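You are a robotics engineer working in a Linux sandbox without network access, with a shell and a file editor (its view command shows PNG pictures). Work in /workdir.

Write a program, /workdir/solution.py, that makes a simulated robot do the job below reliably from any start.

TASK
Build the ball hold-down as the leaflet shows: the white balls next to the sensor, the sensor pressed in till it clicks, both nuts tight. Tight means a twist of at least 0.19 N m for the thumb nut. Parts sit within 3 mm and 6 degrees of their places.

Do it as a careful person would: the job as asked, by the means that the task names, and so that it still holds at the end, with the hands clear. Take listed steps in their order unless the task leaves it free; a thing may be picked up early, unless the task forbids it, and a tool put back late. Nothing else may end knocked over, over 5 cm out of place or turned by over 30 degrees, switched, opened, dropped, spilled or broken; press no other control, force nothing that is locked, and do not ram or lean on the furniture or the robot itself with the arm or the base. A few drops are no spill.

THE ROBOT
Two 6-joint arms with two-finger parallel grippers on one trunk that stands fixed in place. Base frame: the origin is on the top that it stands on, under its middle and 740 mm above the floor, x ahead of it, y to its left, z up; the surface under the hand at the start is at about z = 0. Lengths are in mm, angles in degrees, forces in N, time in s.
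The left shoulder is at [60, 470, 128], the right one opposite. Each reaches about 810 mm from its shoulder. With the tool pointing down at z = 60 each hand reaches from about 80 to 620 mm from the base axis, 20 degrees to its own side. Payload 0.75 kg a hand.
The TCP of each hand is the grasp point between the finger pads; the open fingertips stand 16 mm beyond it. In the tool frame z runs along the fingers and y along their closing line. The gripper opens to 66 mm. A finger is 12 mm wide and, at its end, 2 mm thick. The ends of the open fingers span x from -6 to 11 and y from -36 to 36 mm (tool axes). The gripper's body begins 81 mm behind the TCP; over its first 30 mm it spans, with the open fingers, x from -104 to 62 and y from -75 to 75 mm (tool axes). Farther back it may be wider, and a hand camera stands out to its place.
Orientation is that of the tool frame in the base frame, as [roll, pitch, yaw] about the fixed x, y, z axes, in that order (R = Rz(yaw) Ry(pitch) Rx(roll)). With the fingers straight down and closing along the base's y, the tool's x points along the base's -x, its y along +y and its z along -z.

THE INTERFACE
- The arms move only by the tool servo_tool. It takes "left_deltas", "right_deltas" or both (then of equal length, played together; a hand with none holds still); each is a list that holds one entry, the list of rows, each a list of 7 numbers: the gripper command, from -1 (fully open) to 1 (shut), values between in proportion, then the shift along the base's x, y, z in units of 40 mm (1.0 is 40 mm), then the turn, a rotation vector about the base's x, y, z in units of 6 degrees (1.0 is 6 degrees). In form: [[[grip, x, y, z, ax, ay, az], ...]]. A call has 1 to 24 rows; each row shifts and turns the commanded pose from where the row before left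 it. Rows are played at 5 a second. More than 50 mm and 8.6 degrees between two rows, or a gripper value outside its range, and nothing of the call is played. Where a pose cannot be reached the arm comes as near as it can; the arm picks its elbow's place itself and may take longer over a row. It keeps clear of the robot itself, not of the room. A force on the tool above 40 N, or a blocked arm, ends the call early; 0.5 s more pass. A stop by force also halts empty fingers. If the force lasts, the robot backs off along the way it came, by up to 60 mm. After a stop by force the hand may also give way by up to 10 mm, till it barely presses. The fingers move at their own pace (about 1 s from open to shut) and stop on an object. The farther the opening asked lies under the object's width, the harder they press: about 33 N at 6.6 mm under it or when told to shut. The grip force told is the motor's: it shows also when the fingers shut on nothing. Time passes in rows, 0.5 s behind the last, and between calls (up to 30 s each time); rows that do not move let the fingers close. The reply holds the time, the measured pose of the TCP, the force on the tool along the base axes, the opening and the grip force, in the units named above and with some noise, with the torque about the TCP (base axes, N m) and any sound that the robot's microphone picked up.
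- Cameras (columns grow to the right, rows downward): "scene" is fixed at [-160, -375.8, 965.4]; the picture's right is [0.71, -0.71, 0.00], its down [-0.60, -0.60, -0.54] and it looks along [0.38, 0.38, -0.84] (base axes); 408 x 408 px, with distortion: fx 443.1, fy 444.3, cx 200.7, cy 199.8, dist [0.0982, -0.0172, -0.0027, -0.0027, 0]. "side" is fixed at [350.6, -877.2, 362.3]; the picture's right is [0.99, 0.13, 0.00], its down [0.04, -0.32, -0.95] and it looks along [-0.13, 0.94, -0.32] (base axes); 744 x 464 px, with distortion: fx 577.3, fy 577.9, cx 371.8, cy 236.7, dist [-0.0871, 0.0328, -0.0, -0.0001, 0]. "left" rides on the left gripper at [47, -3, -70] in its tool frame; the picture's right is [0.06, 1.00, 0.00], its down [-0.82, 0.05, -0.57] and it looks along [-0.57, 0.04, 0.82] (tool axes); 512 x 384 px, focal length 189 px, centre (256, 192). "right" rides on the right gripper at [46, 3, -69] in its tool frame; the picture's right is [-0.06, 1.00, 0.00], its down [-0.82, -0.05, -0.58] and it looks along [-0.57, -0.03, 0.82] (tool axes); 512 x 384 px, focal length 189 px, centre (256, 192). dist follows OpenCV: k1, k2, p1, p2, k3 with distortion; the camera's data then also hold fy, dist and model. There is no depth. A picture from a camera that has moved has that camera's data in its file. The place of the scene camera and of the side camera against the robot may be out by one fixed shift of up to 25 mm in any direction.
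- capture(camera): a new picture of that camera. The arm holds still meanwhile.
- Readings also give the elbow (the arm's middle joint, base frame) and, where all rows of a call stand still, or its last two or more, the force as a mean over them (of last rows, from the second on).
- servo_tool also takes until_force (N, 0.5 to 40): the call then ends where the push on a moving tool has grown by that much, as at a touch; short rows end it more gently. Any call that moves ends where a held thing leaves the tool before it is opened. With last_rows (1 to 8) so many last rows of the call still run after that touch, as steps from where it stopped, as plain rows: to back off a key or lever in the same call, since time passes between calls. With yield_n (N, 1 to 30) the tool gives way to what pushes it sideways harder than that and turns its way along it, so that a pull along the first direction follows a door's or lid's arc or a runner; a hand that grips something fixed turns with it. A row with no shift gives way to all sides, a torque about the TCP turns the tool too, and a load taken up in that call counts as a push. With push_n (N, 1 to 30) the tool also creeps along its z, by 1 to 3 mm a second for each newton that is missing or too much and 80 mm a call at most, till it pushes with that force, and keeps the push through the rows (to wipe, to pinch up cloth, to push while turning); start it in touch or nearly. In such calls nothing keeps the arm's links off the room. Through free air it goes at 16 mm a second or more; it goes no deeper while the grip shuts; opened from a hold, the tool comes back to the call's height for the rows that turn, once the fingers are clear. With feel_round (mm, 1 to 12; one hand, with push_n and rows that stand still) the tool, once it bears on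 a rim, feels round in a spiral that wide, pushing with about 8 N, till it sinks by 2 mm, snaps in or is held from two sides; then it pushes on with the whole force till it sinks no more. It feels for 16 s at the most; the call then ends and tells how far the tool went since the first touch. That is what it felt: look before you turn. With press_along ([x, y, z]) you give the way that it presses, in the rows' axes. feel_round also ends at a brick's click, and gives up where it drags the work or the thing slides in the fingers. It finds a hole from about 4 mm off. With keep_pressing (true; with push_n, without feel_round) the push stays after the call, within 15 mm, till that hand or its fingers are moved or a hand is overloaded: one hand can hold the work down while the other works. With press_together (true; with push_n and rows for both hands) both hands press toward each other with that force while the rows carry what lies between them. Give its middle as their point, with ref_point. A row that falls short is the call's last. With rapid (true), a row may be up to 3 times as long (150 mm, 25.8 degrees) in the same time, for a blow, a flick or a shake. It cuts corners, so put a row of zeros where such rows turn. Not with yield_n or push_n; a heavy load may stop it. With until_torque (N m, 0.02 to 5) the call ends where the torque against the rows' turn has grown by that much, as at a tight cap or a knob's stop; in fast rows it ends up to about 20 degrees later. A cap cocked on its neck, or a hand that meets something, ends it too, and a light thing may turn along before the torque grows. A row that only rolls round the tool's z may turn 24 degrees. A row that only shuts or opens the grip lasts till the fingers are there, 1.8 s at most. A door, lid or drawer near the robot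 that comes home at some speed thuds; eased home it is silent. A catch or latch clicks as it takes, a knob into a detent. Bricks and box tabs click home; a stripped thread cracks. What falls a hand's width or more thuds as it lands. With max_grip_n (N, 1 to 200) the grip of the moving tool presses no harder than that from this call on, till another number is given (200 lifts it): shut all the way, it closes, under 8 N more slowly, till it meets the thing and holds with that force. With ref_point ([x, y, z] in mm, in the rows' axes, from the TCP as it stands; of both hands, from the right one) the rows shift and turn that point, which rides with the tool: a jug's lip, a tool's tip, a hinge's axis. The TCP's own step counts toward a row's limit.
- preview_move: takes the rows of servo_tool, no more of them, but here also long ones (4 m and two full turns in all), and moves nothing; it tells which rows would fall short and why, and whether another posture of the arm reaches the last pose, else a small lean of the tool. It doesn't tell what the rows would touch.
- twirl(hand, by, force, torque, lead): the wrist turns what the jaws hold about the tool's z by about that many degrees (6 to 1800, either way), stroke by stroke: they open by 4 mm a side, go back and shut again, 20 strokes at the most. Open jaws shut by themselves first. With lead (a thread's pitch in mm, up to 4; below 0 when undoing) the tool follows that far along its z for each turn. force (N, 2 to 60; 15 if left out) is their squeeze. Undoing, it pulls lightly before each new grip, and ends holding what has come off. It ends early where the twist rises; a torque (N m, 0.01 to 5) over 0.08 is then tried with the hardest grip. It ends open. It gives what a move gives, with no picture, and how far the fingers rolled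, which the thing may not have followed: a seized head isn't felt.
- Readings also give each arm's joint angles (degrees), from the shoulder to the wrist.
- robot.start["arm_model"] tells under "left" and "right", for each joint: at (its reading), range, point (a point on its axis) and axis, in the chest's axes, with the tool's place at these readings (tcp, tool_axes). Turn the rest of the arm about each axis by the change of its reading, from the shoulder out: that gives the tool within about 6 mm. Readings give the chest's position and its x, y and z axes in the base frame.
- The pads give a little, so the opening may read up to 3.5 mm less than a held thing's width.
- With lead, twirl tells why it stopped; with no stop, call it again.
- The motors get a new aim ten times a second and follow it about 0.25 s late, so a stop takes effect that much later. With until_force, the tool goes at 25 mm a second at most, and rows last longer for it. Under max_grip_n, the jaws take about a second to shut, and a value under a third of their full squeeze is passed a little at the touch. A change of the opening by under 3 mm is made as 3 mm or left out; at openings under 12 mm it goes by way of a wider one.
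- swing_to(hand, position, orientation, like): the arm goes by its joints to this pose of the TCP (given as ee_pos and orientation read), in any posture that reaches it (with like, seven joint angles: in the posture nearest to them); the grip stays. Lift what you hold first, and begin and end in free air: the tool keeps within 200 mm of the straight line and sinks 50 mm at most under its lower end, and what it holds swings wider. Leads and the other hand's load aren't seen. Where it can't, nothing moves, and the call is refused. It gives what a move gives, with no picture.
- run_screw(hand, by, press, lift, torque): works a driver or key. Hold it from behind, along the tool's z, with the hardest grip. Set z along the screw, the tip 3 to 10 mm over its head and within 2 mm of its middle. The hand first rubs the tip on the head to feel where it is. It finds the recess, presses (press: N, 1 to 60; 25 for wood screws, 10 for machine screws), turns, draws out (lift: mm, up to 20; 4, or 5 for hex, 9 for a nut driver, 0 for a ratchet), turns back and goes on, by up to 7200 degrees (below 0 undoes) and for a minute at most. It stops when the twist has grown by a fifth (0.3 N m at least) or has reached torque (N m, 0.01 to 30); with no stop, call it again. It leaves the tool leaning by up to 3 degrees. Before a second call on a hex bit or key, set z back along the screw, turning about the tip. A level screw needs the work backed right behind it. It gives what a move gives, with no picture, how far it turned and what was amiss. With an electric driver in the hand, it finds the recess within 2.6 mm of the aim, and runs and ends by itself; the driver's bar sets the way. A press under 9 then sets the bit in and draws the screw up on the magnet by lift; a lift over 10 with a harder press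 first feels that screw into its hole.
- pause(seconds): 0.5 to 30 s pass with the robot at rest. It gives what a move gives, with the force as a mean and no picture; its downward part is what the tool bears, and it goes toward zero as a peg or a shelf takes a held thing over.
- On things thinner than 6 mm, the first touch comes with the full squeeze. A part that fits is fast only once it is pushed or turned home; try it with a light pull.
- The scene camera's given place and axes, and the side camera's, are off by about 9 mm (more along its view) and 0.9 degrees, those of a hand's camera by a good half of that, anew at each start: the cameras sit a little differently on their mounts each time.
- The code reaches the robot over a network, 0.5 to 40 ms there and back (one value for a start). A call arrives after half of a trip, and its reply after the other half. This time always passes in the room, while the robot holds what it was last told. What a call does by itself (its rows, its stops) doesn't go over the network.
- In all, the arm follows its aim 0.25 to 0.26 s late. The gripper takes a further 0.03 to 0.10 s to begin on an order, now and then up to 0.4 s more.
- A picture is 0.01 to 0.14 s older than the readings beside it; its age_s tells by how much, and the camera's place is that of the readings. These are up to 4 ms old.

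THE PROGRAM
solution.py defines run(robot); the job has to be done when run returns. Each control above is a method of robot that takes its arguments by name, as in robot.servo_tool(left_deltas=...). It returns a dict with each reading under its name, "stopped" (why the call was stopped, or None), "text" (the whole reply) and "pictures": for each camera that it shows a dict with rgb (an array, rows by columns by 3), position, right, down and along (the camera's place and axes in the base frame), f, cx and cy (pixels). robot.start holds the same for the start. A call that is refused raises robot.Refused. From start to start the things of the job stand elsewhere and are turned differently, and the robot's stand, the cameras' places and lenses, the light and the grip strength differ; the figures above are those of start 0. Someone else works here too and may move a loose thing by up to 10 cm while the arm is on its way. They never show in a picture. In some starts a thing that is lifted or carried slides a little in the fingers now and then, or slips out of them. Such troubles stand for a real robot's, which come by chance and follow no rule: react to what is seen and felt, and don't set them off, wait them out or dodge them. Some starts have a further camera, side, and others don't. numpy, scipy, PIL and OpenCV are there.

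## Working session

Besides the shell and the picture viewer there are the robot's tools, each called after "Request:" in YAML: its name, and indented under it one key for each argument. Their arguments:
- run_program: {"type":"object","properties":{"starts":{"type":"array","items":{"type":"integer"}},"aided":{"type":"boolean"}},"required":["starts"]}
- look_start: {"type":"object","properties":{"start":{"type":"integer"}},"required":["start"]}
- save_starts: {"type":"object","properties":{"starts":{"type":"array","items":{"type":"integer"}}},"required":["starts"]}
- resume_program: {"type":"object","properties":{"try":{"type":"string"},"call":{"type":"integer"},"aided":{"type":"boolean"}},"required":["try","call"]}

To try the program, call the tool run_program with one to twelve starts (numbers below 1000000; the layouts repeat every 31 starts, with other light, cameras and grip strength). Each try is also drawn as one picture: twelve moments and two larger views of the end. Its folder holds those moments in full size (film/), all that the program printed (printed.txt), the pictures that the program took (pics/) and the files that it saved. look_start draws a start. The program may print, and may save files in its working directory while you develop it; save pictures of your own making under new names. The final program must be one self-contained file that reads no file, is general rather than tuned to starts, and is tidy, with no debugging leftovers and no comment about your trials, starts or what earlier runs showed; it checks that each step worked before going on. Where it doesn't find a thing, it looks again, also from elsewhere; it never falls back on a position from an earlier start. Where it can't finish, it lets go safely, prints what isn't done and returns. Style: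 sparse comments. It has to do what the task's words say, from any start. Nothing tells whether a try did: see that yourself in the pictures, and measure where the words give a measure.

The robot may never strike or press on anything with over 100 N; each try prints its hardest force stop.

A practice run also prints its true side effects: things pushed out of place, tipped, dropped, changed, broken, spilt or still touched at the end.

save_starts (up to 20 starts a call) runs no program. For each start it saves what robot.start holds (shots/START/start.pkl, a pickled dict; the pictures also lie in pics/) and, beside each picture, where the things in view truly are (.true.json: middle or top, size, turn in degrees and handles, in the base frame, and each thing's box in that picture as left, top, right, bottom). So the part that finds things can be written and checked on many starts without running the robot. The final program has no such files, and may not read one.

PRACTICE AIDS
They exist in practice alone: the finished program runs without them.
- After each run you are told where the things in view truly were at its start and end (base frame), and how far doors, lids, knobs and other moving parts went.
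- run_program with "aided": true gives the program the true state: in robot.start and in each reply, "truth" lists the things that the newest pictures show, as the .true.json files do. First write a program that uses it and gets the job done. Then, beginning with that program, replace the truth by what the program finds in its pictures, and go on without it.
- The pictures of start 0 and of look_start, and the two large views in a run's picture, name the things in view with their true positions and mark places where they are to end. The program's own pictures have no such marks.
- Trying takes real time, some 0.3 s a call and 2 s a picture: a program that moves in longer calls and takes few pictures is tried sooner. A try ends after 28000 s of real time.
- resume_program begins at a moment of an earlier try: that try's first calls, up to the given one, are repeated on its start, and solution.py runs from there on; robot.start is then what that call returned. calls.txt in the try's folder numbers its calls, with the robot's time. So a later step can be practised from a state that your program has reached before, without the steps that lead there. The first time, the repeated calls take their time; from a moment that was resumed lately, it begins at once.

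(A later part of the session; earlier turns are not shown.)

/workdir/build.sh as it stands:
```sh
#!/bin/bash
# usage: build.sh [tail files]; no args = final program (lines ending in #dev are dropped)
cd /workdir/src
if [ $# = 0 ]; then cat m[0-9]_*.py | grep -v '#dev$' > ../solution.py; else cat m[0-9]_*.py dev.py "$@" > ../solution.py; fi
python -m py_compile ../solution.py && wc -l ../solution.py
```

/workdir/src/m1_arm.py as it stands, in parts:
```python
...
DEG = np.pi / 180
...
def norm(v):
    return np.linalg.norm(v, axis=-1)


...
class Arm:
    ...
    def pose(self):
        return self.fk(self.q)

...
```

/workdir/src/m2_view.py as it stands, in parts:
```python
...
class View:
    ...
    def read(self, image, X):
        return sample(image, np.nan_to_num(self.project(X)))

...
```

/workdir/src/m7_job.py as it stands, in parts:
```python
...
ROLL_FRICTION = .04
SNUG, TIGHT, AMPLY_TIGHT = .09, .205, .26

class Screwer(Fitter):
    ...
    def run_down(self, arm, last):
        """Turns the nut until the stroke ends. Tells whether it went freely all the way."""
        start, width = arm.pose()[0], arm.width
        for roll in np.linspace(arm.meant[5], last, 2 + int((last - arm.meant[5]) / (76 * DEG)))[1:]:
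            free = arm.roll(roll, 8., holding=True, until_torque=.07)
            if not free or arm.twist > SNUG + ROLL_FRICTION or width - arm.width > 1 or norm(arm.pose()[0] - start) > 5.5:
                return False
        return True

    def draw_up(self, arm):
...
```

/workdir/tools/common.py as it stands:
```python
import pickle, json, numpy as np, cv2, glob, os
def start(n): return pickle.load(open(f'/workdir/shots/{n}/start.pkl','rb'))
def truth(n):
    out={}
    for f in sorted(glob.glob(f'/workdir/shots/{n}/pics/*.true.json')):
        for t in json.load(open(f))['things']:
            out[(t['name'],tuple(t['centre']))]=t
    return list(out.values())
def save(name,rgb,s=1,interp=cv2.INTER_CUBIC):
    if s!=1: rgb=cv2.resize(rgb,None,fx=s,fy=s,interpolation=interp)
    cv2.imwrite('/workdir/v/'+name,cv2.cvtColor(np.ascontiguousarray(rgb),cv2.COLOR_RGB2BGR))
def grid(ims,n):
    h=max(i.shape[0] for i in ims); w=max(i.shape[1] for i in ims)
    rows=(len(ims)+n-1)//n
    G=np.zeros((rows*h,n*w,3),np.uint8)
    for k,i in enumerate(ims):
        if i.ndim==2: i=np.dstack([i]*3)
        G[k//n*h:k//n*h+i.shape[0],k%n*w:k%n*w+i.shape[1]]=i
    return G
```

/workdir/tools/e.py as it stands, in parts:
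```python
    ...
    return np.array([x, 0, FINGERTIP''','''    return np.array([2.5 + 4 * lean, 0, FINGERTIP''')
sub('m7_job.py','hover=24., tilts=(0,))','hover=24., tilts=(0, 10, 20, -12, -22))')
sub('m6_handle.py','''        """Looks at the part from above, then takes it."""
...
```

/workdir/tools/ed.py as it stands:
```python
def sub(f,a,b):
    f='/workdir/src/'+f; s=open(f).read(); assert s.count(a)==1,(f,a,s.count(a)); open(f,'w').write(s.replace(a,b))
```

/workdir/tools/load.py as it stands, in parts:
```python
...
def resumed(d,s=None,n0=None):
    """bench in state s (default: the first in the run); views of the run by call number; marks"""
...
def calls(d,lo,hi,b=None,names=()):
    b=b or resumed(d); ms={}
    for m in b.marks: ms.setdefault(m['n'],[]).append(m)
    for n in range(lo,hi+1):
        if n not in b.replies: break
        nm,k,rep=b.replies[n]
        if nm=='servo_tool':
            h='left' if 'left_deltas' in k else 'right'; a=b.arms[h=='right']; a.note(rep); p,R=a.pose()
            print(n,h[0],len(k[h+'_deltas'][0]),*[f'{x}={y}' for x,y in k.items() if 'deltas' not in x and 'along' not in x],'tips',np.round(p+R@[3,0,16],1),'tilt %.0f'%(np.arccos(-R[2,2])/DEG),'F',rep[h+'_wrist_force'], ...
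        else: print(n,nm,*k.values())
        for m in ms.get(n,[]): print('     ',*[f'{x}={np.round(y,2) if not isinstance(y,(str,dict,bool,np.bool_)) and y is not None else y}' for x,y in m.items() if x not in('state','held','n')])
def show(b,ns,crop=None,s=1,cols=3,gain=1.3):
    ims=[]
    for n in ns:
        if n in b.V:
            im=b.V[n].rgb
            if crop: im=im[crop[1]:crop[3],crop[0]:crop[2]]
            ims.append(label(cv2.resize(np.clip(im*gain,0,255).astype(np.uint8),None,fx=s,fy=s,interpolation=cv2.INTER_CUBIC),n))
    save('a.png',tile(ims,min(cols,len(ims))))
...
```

View /workdir/v/a.png

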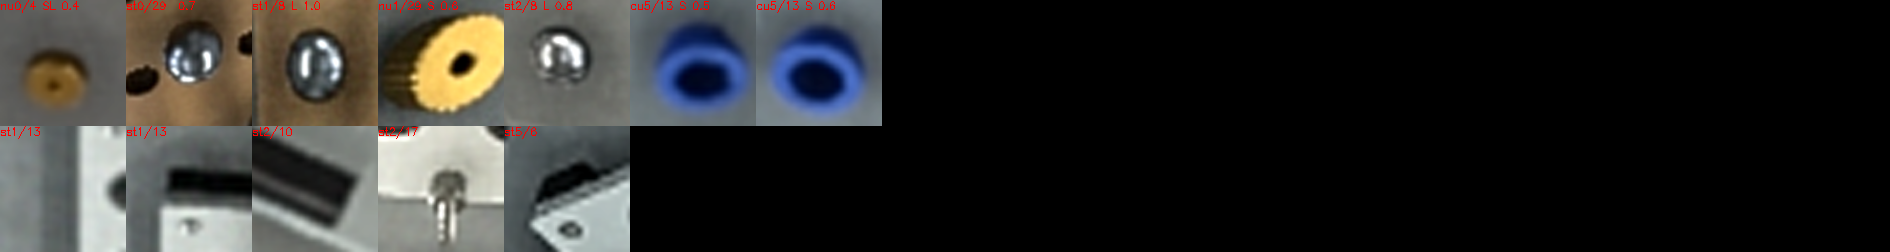

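```bash
cd /workdir/tools; python - <<'E'
from ed import sub
sub('m7_job.py','''        start, width = arm.pose()[0], arm.width
        for roll in np.linspace(arm.meant[5], last, 2 + int((last - arm.meant[5]) / (76 * DEG)))[1:]:
            free = arm.roll(roll, 8., holding=True, until_torque=.07)
            if not free or arm.twist > SNUG + ROLL_FRICTION or width - arm.width > 1 or norm(arm.pose()[0] - start) > 5.5:
                return False
        return True
''','''        start, width, eased = arm.pose()[0], arm.width, arm.meant[5] + 6 * DEG
        for roll in np.linspace(eased, last, 2 + int((last - eased) / (76 * DEG))):
            free = arm.roll(roll, 8., holding=True, **({} if roll == eased else {"until_torque": .07}))
            if not free or arm.twist > FREE + ROLL_FRICTION or width - arm.width > 1 or norm(arm.pose()[0] - start) > 5.5:
                return False
        return True
''')
sub('m7_job.py','SNUG, TIGHT, AMPLY_TIGHT = .09, .205, .26','FREE, SNUG, TIGHT, AMPLY_TIGHT = .075, .09, .22, .26')
E
grep -n "TROUBLE" ../runs/036*/log.txt; python - <<'E'
from load import *
d='036_start6'; b=resumed(d)
calls(d,355,376,b,names=('nut',))
show(b,range(355,377),cols=3)
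E
```

```text
../runs/036_start15/log.txt:7:  116 TROUBLE the left arm was stopped on its way left [264.2  90.5 112.3] 0.0 stopped in row 11 (left hand): the held thing left the tool; the commanded pose is now the measured one
../runs/036_start15/log.txt:21:  273 TROUBLE the sensor is not where it was seen right [ 441.3 -390.9   86.9] 66.0 None
../runs/036_start15/log.txt:22:  325 TROUBLE no sensor is in sight left [241.6 480.1 168.2] 65.8 None
../runs/036_start15/log.txt:23:  377 TROUBLE no sensor is in sight right [ 567.9 -479.8  166.6] 66.0 None
../runs/036_start15/log.txt:24:  429 TROUBLE no sensor is in sight left [237.4 477.4 168.4] 65.8 None
../runs/036_start4/log.txt:6:  108 TROUBLE the left arm was stopped on its way left [331.6 103.6 145.5] 0.0 stopped in row 13 (left hand): the held thing left the tool; the commanded pose is now the measured one
../runs/036_start5/log.txt:12:  151 TROUBLE the cup does not go in left [372.7 -19.7  46.7] 38.6 None
../runs/036_start5/log.txt:37:  410 TROUBLE the nut does not go onto the stud right [401.4  13.   79.1] 24.9 None
../runs/036_start6/log.txt:6:  100 TROUBLE the cup is not where it was seen left [224.8 314.6  74. ] 65.6 None
../runs/036_start6/log.txt:30:  368 TROUBLE the nut is not seen in its place right [397.5  -5.3  98.6] 37.6 None
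../runs/036_start7/log.txt:4:  68 TROUBLE the cup is not where it was seen left [262.5 251.2  76.3] 66.0 None
355 r 3 tips [404.3  -0.6  65.9] tilt 23 F [-2.2, -1.8, 7.2] w 24.7   ([211.0, 0.0, 58.0], 0) ([402.0, -2.0, 68.0], 3)
356 r 3 tips [404.9  -0.2  65.8] tilt 23 F [-1.4, -2.5, 9.2] w 24.7   ([211.0, 0.0, 58.0], 0) ([402.0, -2.0, 68.0], 3)
357 r 3 tips [403.8  -0.9  72. ] tilt 20 F [-2.0, -2.7, -1.3] w 24.7   ([211.0, 0.0, 58.0], 0) ([401.0, -2.0, 75.0], 0)
358 capture right
      tag=plate x=[ 0.34  0.53 -0.94  0.   -0.   -0.01] support=0.43 matched=[94. 18.  0. 10.  0. 12.  0. 65. 23.] seen=[175  61   0  85   0  91   0  74  32]
      tag=plate x=[ 2.89  0.6  -0.87  0.01 -0.   -0.01] support=0.1 matched=[22.  5.  0.  0.  0. 12.  0.  0.  0.] seen=[131 102   0   0   0  87   0   0  69]
      tag=plate x=[-6.92 -2.93  7.62  0.   -0.    0.12] support=0.17 matched=[101.   0.   1.   2.   0.   1.   0.   0.   0.] seen=[187  26  92  87   0  21 108  91   6]
      tag=plate x=[-4.25  1.7  -0.52  0.    0.   -0.05] support=0.07 matched=[21.  2.  0.  0.  0.  4.  0.  0.  0.] seen=[140 100   0   0   0  95   0   0  68]
      tag=plate x=[ 3.38 -1.54  7.51  0.01 -0.02  0.1 ] support=0.17 matched=[97.  1.  8.  0.  0.  0.  0.  2.  0.] seen=[201  21 112  48  53   1 110  81   0]
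      tag=plate x=[-3.81 -1.01  8.94 -0.01  0.01  0.02] support=0.15 matched=[66.  0.  0.  0.  0.  2.  0.  1.  0.] seen=[163  84   0   7   0 131   0  30  47]
      tag=plate x=[6.78 0.27 4.93 0.04 0.02 0.13] support=0.19 matched=[99.  1.  0.  0.  5.  0.  4.  0.  0.] seen=[191  16  97  31  74   1  96  70   0]
      tag=plate x=[ 2.02  1.38 -1.96  0.01 -0.01 -0.01] support=0.11 matched=[52.  3.  0.  0.  0.  1.  0.  1.  1.] seen=[179  73   0  58   0  99   0  58  39]
      tag=plate x=[-4.16  1.63  2.81  0.1  -0.    0.11] support=0.28 matched=[90.  0.  0.  1. 65.  0.  4.  0.  0.] seen=[190  16  95  30  74   2  94  72   0]
      tag=plate x=[ 0.34  0.53 -0.94  0.   -0.   -0.01] support=0.43 matched=[94. 18.  0. 10.  0. 12.  0. 65. 23.] seen=[175  61   0  85   0  91   0  74  32]
      tag=plate x=[ 3.57 -0.75 -0.23  0.01  0.02  0.01] support=0.07 matched=[32.  9.  1.  0.  0.  0.  0.  0.  0.] seen=[190  27  87  17  99   4  66  69  10]
      tag=plate x=[-6.89  0.17  5.25  0.02 -0.02 -0.  ] support=0.18 matched=[87.  2.  0.  2.  0.  1.  0.  2.  1.] seen=[172  48   0  98   0  90   0  87  24]
      tag=plate x=[0.34 1.18 4.97 0.01 0.   0.05] support=0.07 matched=[28.  0.  4.  3.  0.  0.  0.  0.  0.] seen=[187  15  83   8 113   0  48  60   0]
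      tag=plate x=[ 2.21  0.47  7.27  0.   -0.01 -0.01] support=0.18 matched=[103.   2.   0.   1.   0.   0.   0.   2.   0.] seen=[177  40  47 116   0  51  31 115  17]
      tag=plate x=[0.46 1.53 3.37 0.01 0.02 0.04] support=0.07 matched=[30.  2.  0.  0.  1.  0.  0.  0.  0.] seen=[183  14  77   3 103   0  36  57   0]
      tag=plate x=[ 0.22  0.33  7.12  0.01 -0.01 -0.01] support=0.17 matched=[101.   0.   1.   1.   0.   0.   0.   0.   0.] seen=[180  35  66 104   0  38  56 105  13]
      tag=plate x=[-10.21   0.14   6.77   0.01  -0.02  -0.  ] support=0.08 matched=[29.  6.  0.  0.  1.  0.  1.  0.  0.] seen=[184  12  80   4 103   0  32  62   0]
      tag=plate x=[-1.66  0.29 -0.98  0.01 -0.   -0.01] support=0.23 matched=[51.  4. 64. 14.  0.  1. 10.  0.  0.] seen=[186  35  73  91   0  33  85  94  16]
      tag=plate x=[-3.71 -1.64  5.    0.    0.01 -0.01] support=0.05 matched=[22.  1.  0.  0.  0.  0.  0.  0.  0.] seen=[182   9  74   0  92   0  16  52   0]
359 r 4 tips [402.8   0.9 116.9] tilt 20 F [0.4, 0.8, -2.0] w 24.7   ([211.0, 0.0, 58.0], 0) ([401.0, -1.0, 120.0], 0)
360 capture right
      tag=plate x=[-0.05  0.19  1.57  0.02  0.01 -0.  ] support=0.6 matched=[142.  14.   0.   5.   0.  14.   0.  41.  47.] seen=[153  69   0  50   0  78   0  41  47]
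      tag=plate x=[ 1.41  2.47 -0.26  0.    0.   -0.01] support=0.24 matched=[60.  6.  0.  0.  0.  6.  0.  0.  0.] seen=[100  87   0   0   0  50   0   0  59]
      tag=plate x=[-4.79  1.25 -0.29  0.    0.   -0.02] support=0.25 matched=[60.  8.  0.  0.  0.  6.  0.  0.  0.] seen=[100  87   0   0   0  50   0   0  59]
      tag=plate x=[-5.   -0.44  4.32 -0.   -0.   -0.01] support=0.24 matched=[67.  2.  0.  0.  0.  5.  0.  0.  0.] seen=[108  88   0   0   0  56   0   0  59]
      tag=plate x=[ 3.56 -3.71  6.52 -0.   -0.01 -0.03] support=0.23 matched=[72.  4.  0.  0.  0.  2.  0.  0.  0.] seen=[124  83   0   0   0  70   0   0  56]
      tag=plate x=[-4.27 -2.15  6.71 -0.   -0.01 -0.01] support=0.24 matched=[72.  5.  0.  0.  0.  3.  0.  0.  0.] seen=[124  83   0   0   0  70   0   0  56]
      tag=plate x=[ 5.39 -0.06  0.38  0.    0.   -0.02] support=0.23 matched=[84.  5.  0.  0.  0.  1.  0.  1.  3.] seen=[138  73   0  32   0  86   0  22  50]
      tag=plate x=[ 0.59  0.91  1.4   0.01  0.   -0.01] support=0.25 matched=[90.  8.  0.  1.  0.  2.  0.  2.  0.] seen=[142  73   0  36   0  85   0  26  50]
      tag=plate x=[ 7.71 -1.97  1.6   0.02  0.01 -0.02] support=0.61 matched=[143.  14.   0.   6.   0.  14.   0.  41.  47.] seen=[153  69   0  50   0  78   0  41  47]
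      tag=plate x=[-0.05  0.19  1.57  0.02  0.01 -0.  ] support=0.6 matched=[142.  14.   0.   5.   0.  14.   0.  41.  47.] seen=[153  69   0  50   0  78   0  41  47]
      tag=plate x=[-6.28 -1.95  1.57  0.02  0.01 -0.02] support=0.6 matched=[142.  14.   0.   6.   0.  14.   0.  41.  47.] seen=[152  69   0  50   0  78   0  41  47]
      tag=plate x=[-6.75  0.59  2.22  0.    0.01 -0.  ] support=0.35 matched=[140.   6.   0.   4.   0.   4.   0.   2.   3.] seen=[158  67   0  57   0  75   0  49  46]
      tag=plate x=[-8.4  -1.21  0.97  0.   -0.   -0.03] support=0.28 matched=[95. 24.  0.  4.  0.  2.  0.  2.  1.] seen=[162  66   0  62   0  73   0  53  46]
      tag=plate x=[ 5.87  0.79  1.37 -0.   -0.01 -0.01] support=0.21 matched=[98.  7.  0.  1.  0.  5.  0.  4.  0.] seen=[171  61  14  89   0  65  28  75  43]
      tag=plate x=[-0.26 -1.68  1.06  0.   -0.01 -0.03] support=0.21 matched=[99.  7.  0.  2.  0.  5.  1.  3.  0.] seen=[172  61  14  89   0  65  27  75  43]
      tag=plate x=[ 3.82  0.34  2.34 -0.01  0.   -0.  ] support=0.19 matched=[100.   0.   2.   4.   0.   0.   2.   3.   0.] seen=[174  58  33  82   0  61  42  85  41]
      tag=plate x=[ 5.91 -2.69  0.21  0.03  0.   -0.02] support=0.28 matched=[95.  4. 39. 13.  0.  5.  7.  1.  0.] seen=[175  56  40  78   0  59  50  81  40]
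      tag=plate x=[-1.87  0.36  0.28  0.03  0.   -0.01] support=0.29 matched=[96.  5. 39. 13.  0.  5.  7.  1.  0.] seen=[174  56  40  78   0  59  50  81  40]
      tag=plate x=[-8.08 -2.69  0.23  0.03  0.   -0.02] support=0.28 matched=[96.  4. 39. 13.  0.  5.  7.  1.  0.] seen=[176  56  40  78   0  59  50  81  40]
      tag=hand x=[-0.12 -0.08  0.15 -0.   -0.01  0.  ] support=0.81
361 r 4 tips [401.6  -1.4  68.5] tilt 22 F [-0.5, 0.3, 0.3] w 24.7   ([211.0, 0.0, 58.0], 0) ([399.0, -3.0, 71.0], 2)
362 r 2 tips [403.   -2.4  68.3] tilt 22 F [0.2, 0.2, -1.3] w 24.7   ([211.0, 0.0, 58.0], 0) ([401.0, -4.0, 71.0], 2)
363 r 2 tips [402.3  -1.3  67.8] tilt 22 F [1.9, 2.7, 0.0] w 24.7   ([211.0, 0.0, 58.0], 0) ([400.0, -3.0, 70.0], 2)
364 r 4 tips [401.2  -2.8  60.7] tilt 22 F [-0.6, -1.8, 1.2] w 24.7   ([211.0, 0.0, 58.0], 0) ([399.0, -4.0, 63.0], 2)
365 r 5 tips [401.1  -2.6  56.6] tilt 22 F [0.2, 0.4, 0.3] w 24.7   ([211.0, 0.0, 58.0], 0) ([399.0, -4.0, 59.0], 2)
366 r 1 tips [400.6  -2.7  56. ] tilt 22 F [-0.2, 0.6, 0.5] w 37.6   ([211.0, 0.0, 58.0], 0) ([399.0, -4.0, 58.0], 0)
367 r 3 tips [399.4  -2.9  82.7] tilt 22 F [0.2, -0.1, -1.1] w 37.6   ([211.0, 0.0, 58.0], 0) ([399.0, -4.0, 58.0], 0)
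368 capture right
      tag=plate x=[ 0.39  0.31 -0.75  0.   -0.   -0.01] support=0.41 matched=[95. 13.  0. 11.  0. 16.  0. 59. 27.] seen=[192  73   0  79   0  84   0  69  44]
      tag=plate x=[ 2.26  5.62  1.89 -0.    0.   -0.  ] support=0.22 matched=[73.  8.  0.  0.  0.  2.  0.  0.  0.] seen=[134  96   0   0   0  88   0   0  65]
      tag=plate x=[-6.5   2.19  3.31  0.   -0.    0.05] support=0.04 matched=[21.  6.  0.  0.  0.  0.  0.  1.  0.] seen=[202  88  96  64  29  48  67 104  62]
      tag=plate x=[-1.4   7.98 -0.89  0.    0.   -0.  ] support=0.22 matched=[86.  5.  0.  0.  0.  1.  0.  0.  0.] seen=[146  88   0  10   0 103   0  11  60]
      tag=plate x=[-1.7  -1.7   2.27  0.01  0.01  0.06] support=0.04 matched=[16.  8.  0.  0.  0.  4.  0.  1.  0.] seen=[214  89 105  64  52  44  66 102  63]
      tag=plate x=[-4.13  7.34 -0.24  0.    0.02  0.01] support=0.22 matched=[90.  6.  0.  0.  0.  4.  0.  2.  1.] seen=[158  82   0  31   0 104   0  38  56]
      tag=plate x=[-1.06 -3.25  5.13 -0.   -0.02  0.  ] support=0.04 matched=[19.  6.  0.  0.  0.  5.  0.  2.  0.] seen=[201 100 107  55  70  52  64 109  71]
      tag=plate x=[ 1.77 -0.07  7.61 -0.    0.   -0.  ] support=0.25 matched=[121.   5.   0.   0.   0.   1.   0.   2.   5.] seen=[179  80   0  66   0  96   0  61  52]
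      tag=plate x=[ 1.73 -4.13 -1.12  0.01 -0.    0.02] support=0.03 matched=[14.  5.  5.  0.  0.  2.  0.  2.  0.] seen=[221  98 102  53 100  60  63 105  69]
      tag=plate x=[ 0.39  0.31 -0.75  0.   -0.   -0.01] support=0.41 matched=[95. 13.  0. 11.  0. 16.  0. 59. 27.] seen=[192  73   0  79   0  84   0  69  44]
      tag=plate x=[-0.09  0.5   0.07  0.01 -0.01  0.06] support=0.03 matched=[21.  4.  0.  0.  1.  0.  0.  1.  0.] seen=[235  97 102  47 104  64  63 103  68]
      tag=plate x=[-7.07  0.1   7.46 -0.   -0.   -0.01] support=0.28 matched=[150.   2.   0.   0.   0.   1.   0.   2.   2.] seen=[195  64   0  94   0  83   0  84  37]
      tag=plate x=[ 2.28  2.25 -3.09  0.   -0.    0.09] support=0.02 matched=[13.  0.  1.  1.  3.  3.  0.  1.  0.] seen=[274  93  97  43 101  62  62  99  66]
      tag=plate x=[-0.55  0.    6.85  0.01 -0.   -0.01] support=0.2 matched=[123.   2.   0.   0.   0.   1.   0.   0.   3.] seen=[209  49  39 109   0  66  35 110  21]
      tag=plate x=[-2.13  2.95  2.6  -0.    0.01  0.03] support=0.04 matched=[16.  0.  3.  5.  2.  6.  0.  0.  0.] seen=[248 107 103  49 104  62  56 102  76]
      tag=plate x=[-0.3  -0.    8.03 -0.01 -0.01 -0.01] support=0.2 matched=[121.   0.   1.   0.   0.   4.   0.   3.   0.] seen=[214  37  62  95   0  60  66  99  14]
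      tag=plate x=[ 2.17 -2.25  2.03  0.01 -0.01  0.04] support=0.03 matched=[14.  0.  2.  2.  3.  3.  0.  0.  0.] seen=[256 116 106  59 104  60  51  97  83]
      tag=plate x=[-1.6   0.18  1.99  0.1  -0.01 -0.01] support=0.28 matched=[120.   3.  49.   7.   0.   1.   1.   0.   0.] seen=[212  35  69  87   0  63  85  89  16]
      tag=plate x=[ 0.31 -6.14  5.06  0.    0.   -0.02] support=0.03 matched=[12.  0.  6.  2.  0.  2.  2.  0.  0.] seen=[247  92  96  68 108  76  45  85  54]
      tag=trouble text=the nut is not seen in its place
369 r 2 tips [399.4  -3.   84.8] tilt 22 F [0.3, 0.5, -0.9] w 37.6   ([211.0, 0.0, 58.0], 0) ([399.0, -4.0, 58.0], 0)
370 r 1 tips [400.7  -1.5  89.5] tilt 23 F [1.8, 2.7, -0.3] w 65.6   ([211.0, 0.0, 58.0], 0) ([399.0, -4.0, 58.0], 0)
371 r 9 tips [356.    5.2 143.8] tilt 19 F [-2.3, -3.1, -0.9] w 65.6   ([211.0, 0.0, 58.0], 0) ([399.0, -4.0, 58.0], 0)
372 capture right
373 r 7 tips [314.5   6.2 160.5] tilt 5 F [-1.5, -3.8, -1.8] w 65.6   ([211.0, 0.0, 58.0], 0) ([399.0, -4.0, 58.0], 0)
374 capture right
      tag=plate x=[ 2.74  1.14 -0.69  0.01 -0.   -0.01] support=0.41 matched=[97.  0. 30. 30.  2. 29.  1. 46.  0.] seen=[186  51  49  56  15  49  68  61  35]
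      tag=plate x=[ 0.46  0.17 -0.69  0.01 -0.   -0.02] support=0.41 matched=[97.  0. 30. 30.  2. 29.  1. 46.  0.] seen=[186  51  49  56  15  49  68  61  35]
      tag=plate x=[-11.26   1.39  -0.7    0.01  -0.    -0.01] support=0.41 matched=[97.  0. 30. 30.  2. 29.  1. 46.  0.] seen=[186  51  49  56  15  49  68  61  35]
      tag=plate x=[-0.02 -0.24 -0.39  0.01  0.   -0.02] support=0.21 matched=[113.   2.   1.   1.   5.   2.   0.   1.   0.] seen=[190  50  58  54  26  48  65  59  35]
      tag=plate x=[-4.66  1.19  0.15 -0.01  0.   -0.01] support=0.23 matched=[112.   1.   4.   3.   3.   4.   3.   3.   3.] seen=[193  49  68  53  30  47  63  59  34]
      tag=plate x=[ 4.95 -0.59 -0.1  -0.    0.   -0.02] support=0.22 matched=[118.   1.   3.   4.   0.   0.   1.   1.   1.] seen=[196  49  65  52  37  46  60  57  34]
      tag=plate x=[14.71  0.66 -0.59  0.   -0.   -0.01] support=0.69 matched=[179.   8.  47.  29.  31.  26.  30.  39.  21.] seen=[203  46  61  49  49  44  56  55  30]
      tag=plate x=[12.43 -1.06 -0.59  0.   -0.   -0.02] support=0.69 matched=[179.   8.  47.  29.  31.  26.  30.  39.  21.] seen=[203  46  61  49  49  44  56  55  30]
      tag=plate x=[ 0.72  0.91 -0.59  0.   -0.   -0.01] support=0.69 matched=[179.   8.  47.  29.  31.  26.  30.  39.  21.] seen=[203  46  61  49  49  44  56  55  30]
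      tag=plate x=[-1.57 -1.06 -0.59  0.   -0.   -0.02] support=0.69 matched=[179.   8.  47.  29.  31.  26.  30.  39.  21.] seen=[203  46  61  49  49  44  56  55  30]
      tag=plate x=[-13.28   1.16  -0.59   0.    -0.    -0.01] support=0.69 matched=[179.   8.  47.  29.  31.  26.  30.  39.  21.] seen=[203  46  61  49  49  44  56  55  30]
      tag=plate x=[-3.7  -1.4  -0.43  0.01  0.   -0.02] support=0.27 matched=[146.   1.   2.   1.   1.   1.   3.   1.   1.] seen=[201  43  59  48  58  44  54  54  28]
      tag=plate x=[ 5.58  0.61 -0.2   0.    0.   -0.01] support=0.23 matched=[119.   3.   1.   0.   4.   2.   2.   0.   2.] seen=[198  35  57  46  65  40  52  52  25]
      tag=plate x=[ 3.23 -1.85 -0.19  0.    0.   -0.02] support=0.24 matched=[119.   3.   1.   0.   4.   3.   3.   0.   2.] seen=[198  35  57  46  65  40  52  52  25]
      tag=plate x=[12.86  0.4  -0.61  0.    0.   -0.01] support=0.48 matched=[114.   1.  39.  25.  52.   0.  29.   0.   0.] seen=[198  31  55  44  61  29  49  50  21]
      tag=plate x=[10.55 -2.32 -0.6   0.    0.   -0.02] support=0.48 matched=[114.   1.  39.  25.  52.   0.  29.   0.   0.] seen=[199  31  55  44  61  29  49  50  20]
      tag=plate x=[-1.14  0.65 -0.59  0.    0.   -0.01] support=0.48 matched=[114.   1.  39.  25.  52.   0.  29.   0.   0.] seen=[199  31  55  44  61  29  49  50  20]
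      tag=plate x=[-3.44 -2.32 -0.59  0.    0.   -0.02] support=0.48 matched=[114.   1.  39.  25.  52.   0.  29.   0.   0.] seen=[199  31  55  44  61  29  49  50  20]
      tag=plate x=[ 0.    0.   -0.59  0.   -0.   -0.  ] support=0.69 matched=[179.   8.  47.  29.  31.  26.  30.  39.  21.] seen=[203  46  61  49  49  44  56  55  30]
      tag=sits kind=nut off=[-0.25  0.33  0.22] support=0.77 exposure=0.93
      tag=state kind=the nuts
375 r 24 tips [404.5  -2.2  79.2] tilt 0 F [-1.5, -1.9, -0.8] w 35.5   ([211.0, 0.0, 58.0], 0) ([399.0, -4.0, 58.0], 0)
376 capture right
      tag=plate x=[ 0.06  0.17  0.37  0.   -0.    0.  ] support=0.58 matched=[132.  42.  10.   0.  11.   6.   0.  17.  41.] seen=[138  86  46   0  40  34   0  44  59]
      tag=plate x=[ 7.47  0.98  2.52  0.    0.05 -0.02] support=0.25 matched=[42.  7. 10.  0.  0.  0.  0.  3. 16.] seen=[90 63 41  0 25  0  0 48 47]
      tag=plate x=[ 5.76 -2.97  4.19 -0.   -0.01  0.01] support=0.06 matched=[8. 8. 0. 3. 0. 0. 3. 0. 1.] seen=[72 66 33 42 35 31 36 32 47]
      tag=plate x=[-0.68  3.44  6.6  -0.    0.01 -0.04] support=0.24 matched=[24.  7. 11.  0.  0.  0.  0.  6. 28.] seen=[92 69 36  0 24  0  0 49 51]
      tag=plate x=[ 9.29  0.77  2.7  -0.   -0.    0.02] support=0.08 matched=[ 9. 23.  0.  4.  0.  0.  1.  1.  0.] seen=[111  81  34  37  33  24  38  35  57]
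      tag=plate x=[-5.52 -0.53 -1.22  0.   -0.01  0.01] support=0.19 matched=[55.  8.  0.  0.  1.  0.  0.  0.  3.] seen=[102  72  42   0  30   0   0  49  51]
      tag=plate x=[-9.63  3.08 -8.23 -0.   -0.02 -0.06] support=0.1 matched=[16. 13.  0.  0.  0.  0.  7.  7.  0.] seen=[118  76  43  28  37  18  36  39  53]
      tag=plate x=[ 0.34 -1.68 -3.28  0.01 -0.03  0.02] support=0.25 matched=[70. 17.  3.  0.  3.  1.  0.  2.  1.] seen=[110  80  44   0  37   7   0  52  56]
      tag=plate x=[ 1.73  4.53  3.76 -0.    0.   -0.04] support=0.08 matched=[16. 11.  3.  0.  0.  0. 12.  0.  0.] seen=[146  94  40  27  41  16  41  41  65]
      tag=plate x=[ 0.06  0.17  0.37  0.   -0.    0.  ] support=0.58 matched=[132.  42.  10.   0.  11.   6.   0.  17.  41.] seen=[138  86  46   0  40  34   0  44  59]
      tag=plate x=[-2.43 -3.03 -5.11  0.    0.02  0.06] support=0.04 matched=[17.  1.  0.  0.  0.  2.  0.  2.  0.] seen=[146  92  33  29  31  32  41  46  64]
      tag=plate x=[-2.32  1.84  2.04 -0.03  0.04 -0.01] support=0.22 matched=[73. 23.  1.  0.  5.  3.  0.  0.  1.] seen=[156  91  49   0  42  43   0  42  62]
      tag=plate x=[ -5.13  -2.95 -10.88   0.01   0.01   0.04] support=0.05 matched=[21.  0.  1.  0.  0.  0.  0.  7.  0.] seen=[160  97  34  25  33  40  41  53  68]
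      tag=plate x=[ 5.6   0.32  0.36 -0.    0.    0.  ] support=0.16 matched=[64.  9.  4.  0.  5.  0.  0.  3.  0.] seen=[187  84  52   0  44  61   0  46  60]
      tag=plate x=[-5.1   2.6  -0.91  0.   -0.01  0.01] support=0.04 matched=[10.  0.  8.  0.  2.  0.  0.  0.  0.] seen=[193  63  42  18  40  53  31  72  39]
      tag=plate x=[ 7.84 -0.03  1.48  0.01 -0.   -0.01] support=0.14 matched=[58.  0.  5.  7.  2.  2.  0.  6.  0.] seen=[213  59  48  24  46  79   0  53  34]
      tag=plate x=[-3.77  3.55  1.74  0.   -0.    0.05] support=0.04 matched=[5. 0. 2. 0. 3. 0. 0. 9. 0.] seen=[216  39  45  12  39  78  27  80   0]
      tag=plate x=[-5.95  0.3   0.86  0.01 -0.   -0.  ] support=0.15 matched=[58.  0.  7.  5.  3.  3.  0.  6.  0.] seen=[212  59  47  23  46  79   0  53  33]
      tag=plate x=[-3.23 -2.67 -4.99  0.   -0.01  0.12] support=0.05 matched=[13.  0.  5.  4.  0.  0.  0.  5.  0.] seen=[186  13  47  33  29  79  33  83   0]
```

View /workdir/v/a.png

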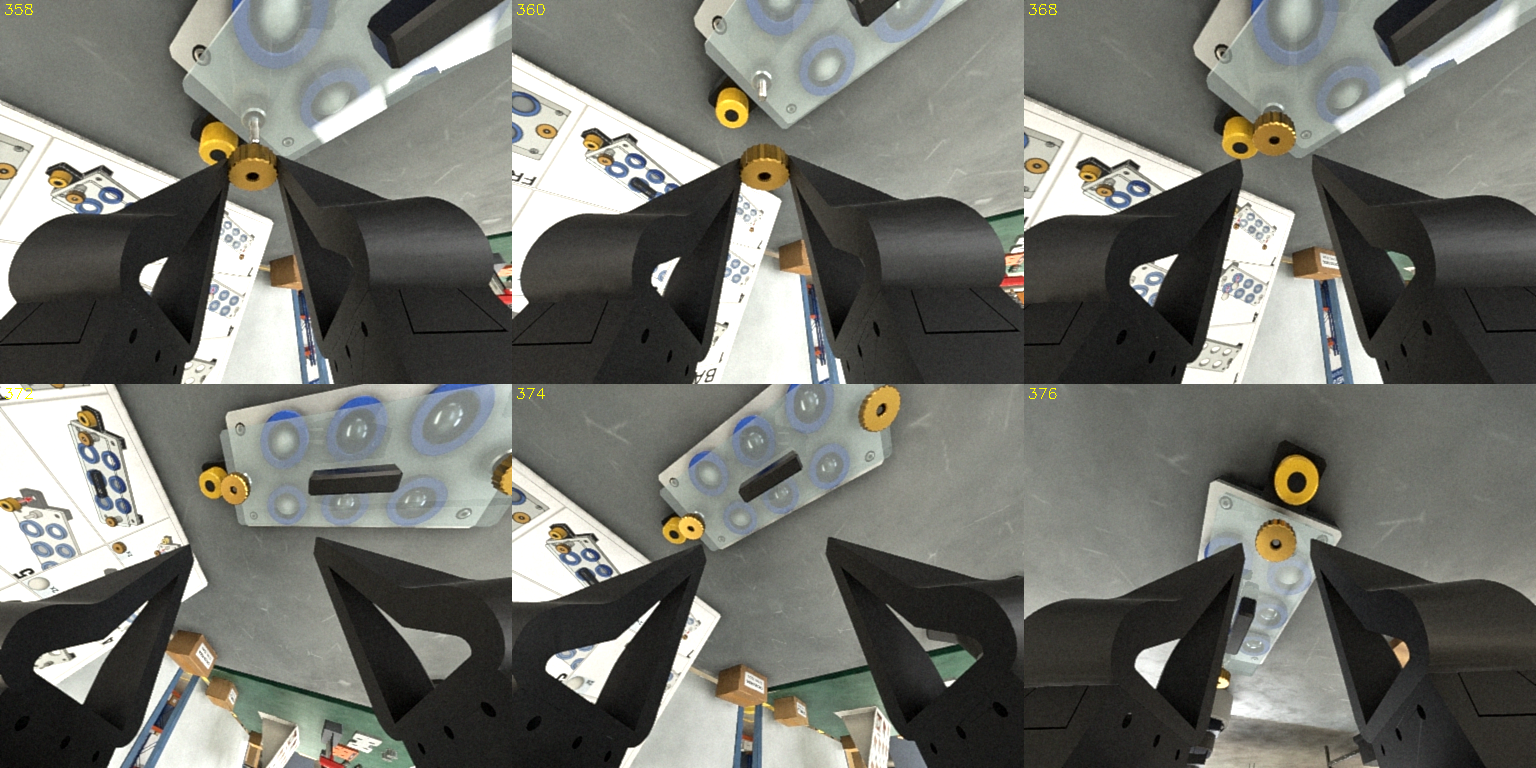

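```bash
cd /workdir/tools; python - <<'E'
s=open('load.py').read()
s=s.replace("for m in ms.get(n,[]): print(","for m in [m for m in ms.get(n,[]) if m['tag']!='plate']: print(")
open('load.py','w').write(s)
E
python - <<'E'
from load import *
for d,n in (('036_start6',100),('036_start7',68)):
    b=resumed(d); calls(d,n-2,n,b)
    last=None
    for k in range(1,n+1):
        tr=b.replies[k][2].get('truth')
        if tr and k>n-25:
            c=[tuple(t['centre']) for t in tr if 'cup' in t['name']]
            if c!=last: print(k,c) if k in b.V else None
E
cd ..; ./build.sh x0.py
```

```text
98 capture left
      tag=sits kind=cup off=[-0.48  0.09 -0.88] support=0.85 exposure=1.0
99 l 13 tips [222.6 316.5  58. ] tilt 0 F [0.7, -0.9, -0.1] w 65.6  
100 capture left
      tag=close kind=cup upright=True p=[224.77 318.54  18.6 ] was=[224.74 316.88  17.  ] support=0.07
      tag=trouble text=the cup is not where it was seen
77 [(225.0, 317.0, 11.0), (169.0, 203.0, 11.0), (288.0, 123.0, 11.0), (304.0, -29.0, 25.0), (307.0, 26.0, 53.0), (349.0, 268.0, 11.0)]
83 [(225.0, 317.0, 11.0), (169.0, 203.0, 11.0), (288.0, 123.0, 11.0), (304.0, -29.0, 25.0), (306.0, 25.0, 25.0), (349.0, 268.0, 11.0)]
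85 [(225.0, 317.0, 11.0), (169.0, 203.0, 11.0), (288.0, 123.0, 11.0), (304.0, -29.0, 25.0), (306.0, 25.0, 25.0), (349.0, 268.0, 11.0)]
92 [(225.0, 317.0, 11.0), (251.0, -28.0, 53.0), (288.0, 123.0, 11.0), (304.0, -29.0, 25.0), (306.0, 25.0, 25.0), (349.0, 268.0, 11.0)]
98 [(225.0, 317.0, 11.0), (250.0, -28.0, 25.0), (288.0, 123.0, 11.0), (304.0, -29.0, 25.0), (306.0, 25.0, 25.0), (349.0, 268.0, 11.0)]
100 [(234.0, 270.0, 11.0), (250.0, -28.0, 25.0), (288.0, 123.0, 11.0), (304.0, -29.0, 25.0), (306.0, 25.0, 25.0), (349.0, 268.0, 11.0)]
66 r 18 tips [ 270.1 -451.9  242. ] tilt 0 F [1.3, 0.6, 0.9] w 46.8  
67 l 10 tips [261.  253.8  60.3] tilt 0 F [0.8, 0.5, 0.6] w 66.0  
68 capture left
      tag=close kind=cup upright=True p=[258.79 254.99  17.  ] was=[258.79 254.99  17.  ] support=0.0
      tag=trouble text=the cup is not where it was seen
44 [(414.0, -53.0, 11.0), (259.0, 255.0, 11.0), (215.0, -117.0, 11.0), (119.0, 114.0, 11.0), (103.0, 206.0, 11.0), (92.0, 328.0, 11.0)]
46 [(414.0, -53.0, 11.0), (259.0, 255.0, 11.0), (215.0, -117.0, 11.0), (119.0, 114.0, 11.0), (103.0, 206.0, 11.0), (92.0, 328.0, 11.0)]
48 [(414.0, -53.0, 11.0), (259.0, 255.0, 11.0), (215.0, -117.0, 11.0), (119.0, 114.0, 11.0), (103.0, 206.0, 11.0), (92.0, 328.0, 11.0)]
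50 [(414.0, -53.0, 11.0), (259.0, 255.0, 11.0), (215.0, -117.0, 11.0), (119.0, 114.0, 11.0), (103.0, 206.0, 11.0), (92.0, 328.0, 11.0)]
57 [(414.0, -53.0, 11.0), (259.0, 255.0, 11.0), (260.0, 20.0, 50.0), (119.0, 114.0, 11.0), (103.0, 206.0, 11.0), (92.0, 328.0, 11.0)]
65 [(414.0, -53.0, 11.0), (259.0, 255.0, 11.0), (260.0, 21.0, 25.0), (119.0, 114.0, 11.0), (103.0, 206.0, 11.0), (92.0, 328.0, 11.0)]
68 [(414.0, -53.0, 11.0), (195.0, 290.0, 11.0), (260.0, 21.0, 25.0), (119.0, 114.0, 11.0), (103.0, 206.0, 11.0), (92.0, 328.0, 11.0)]
1874 ../solution.py
```

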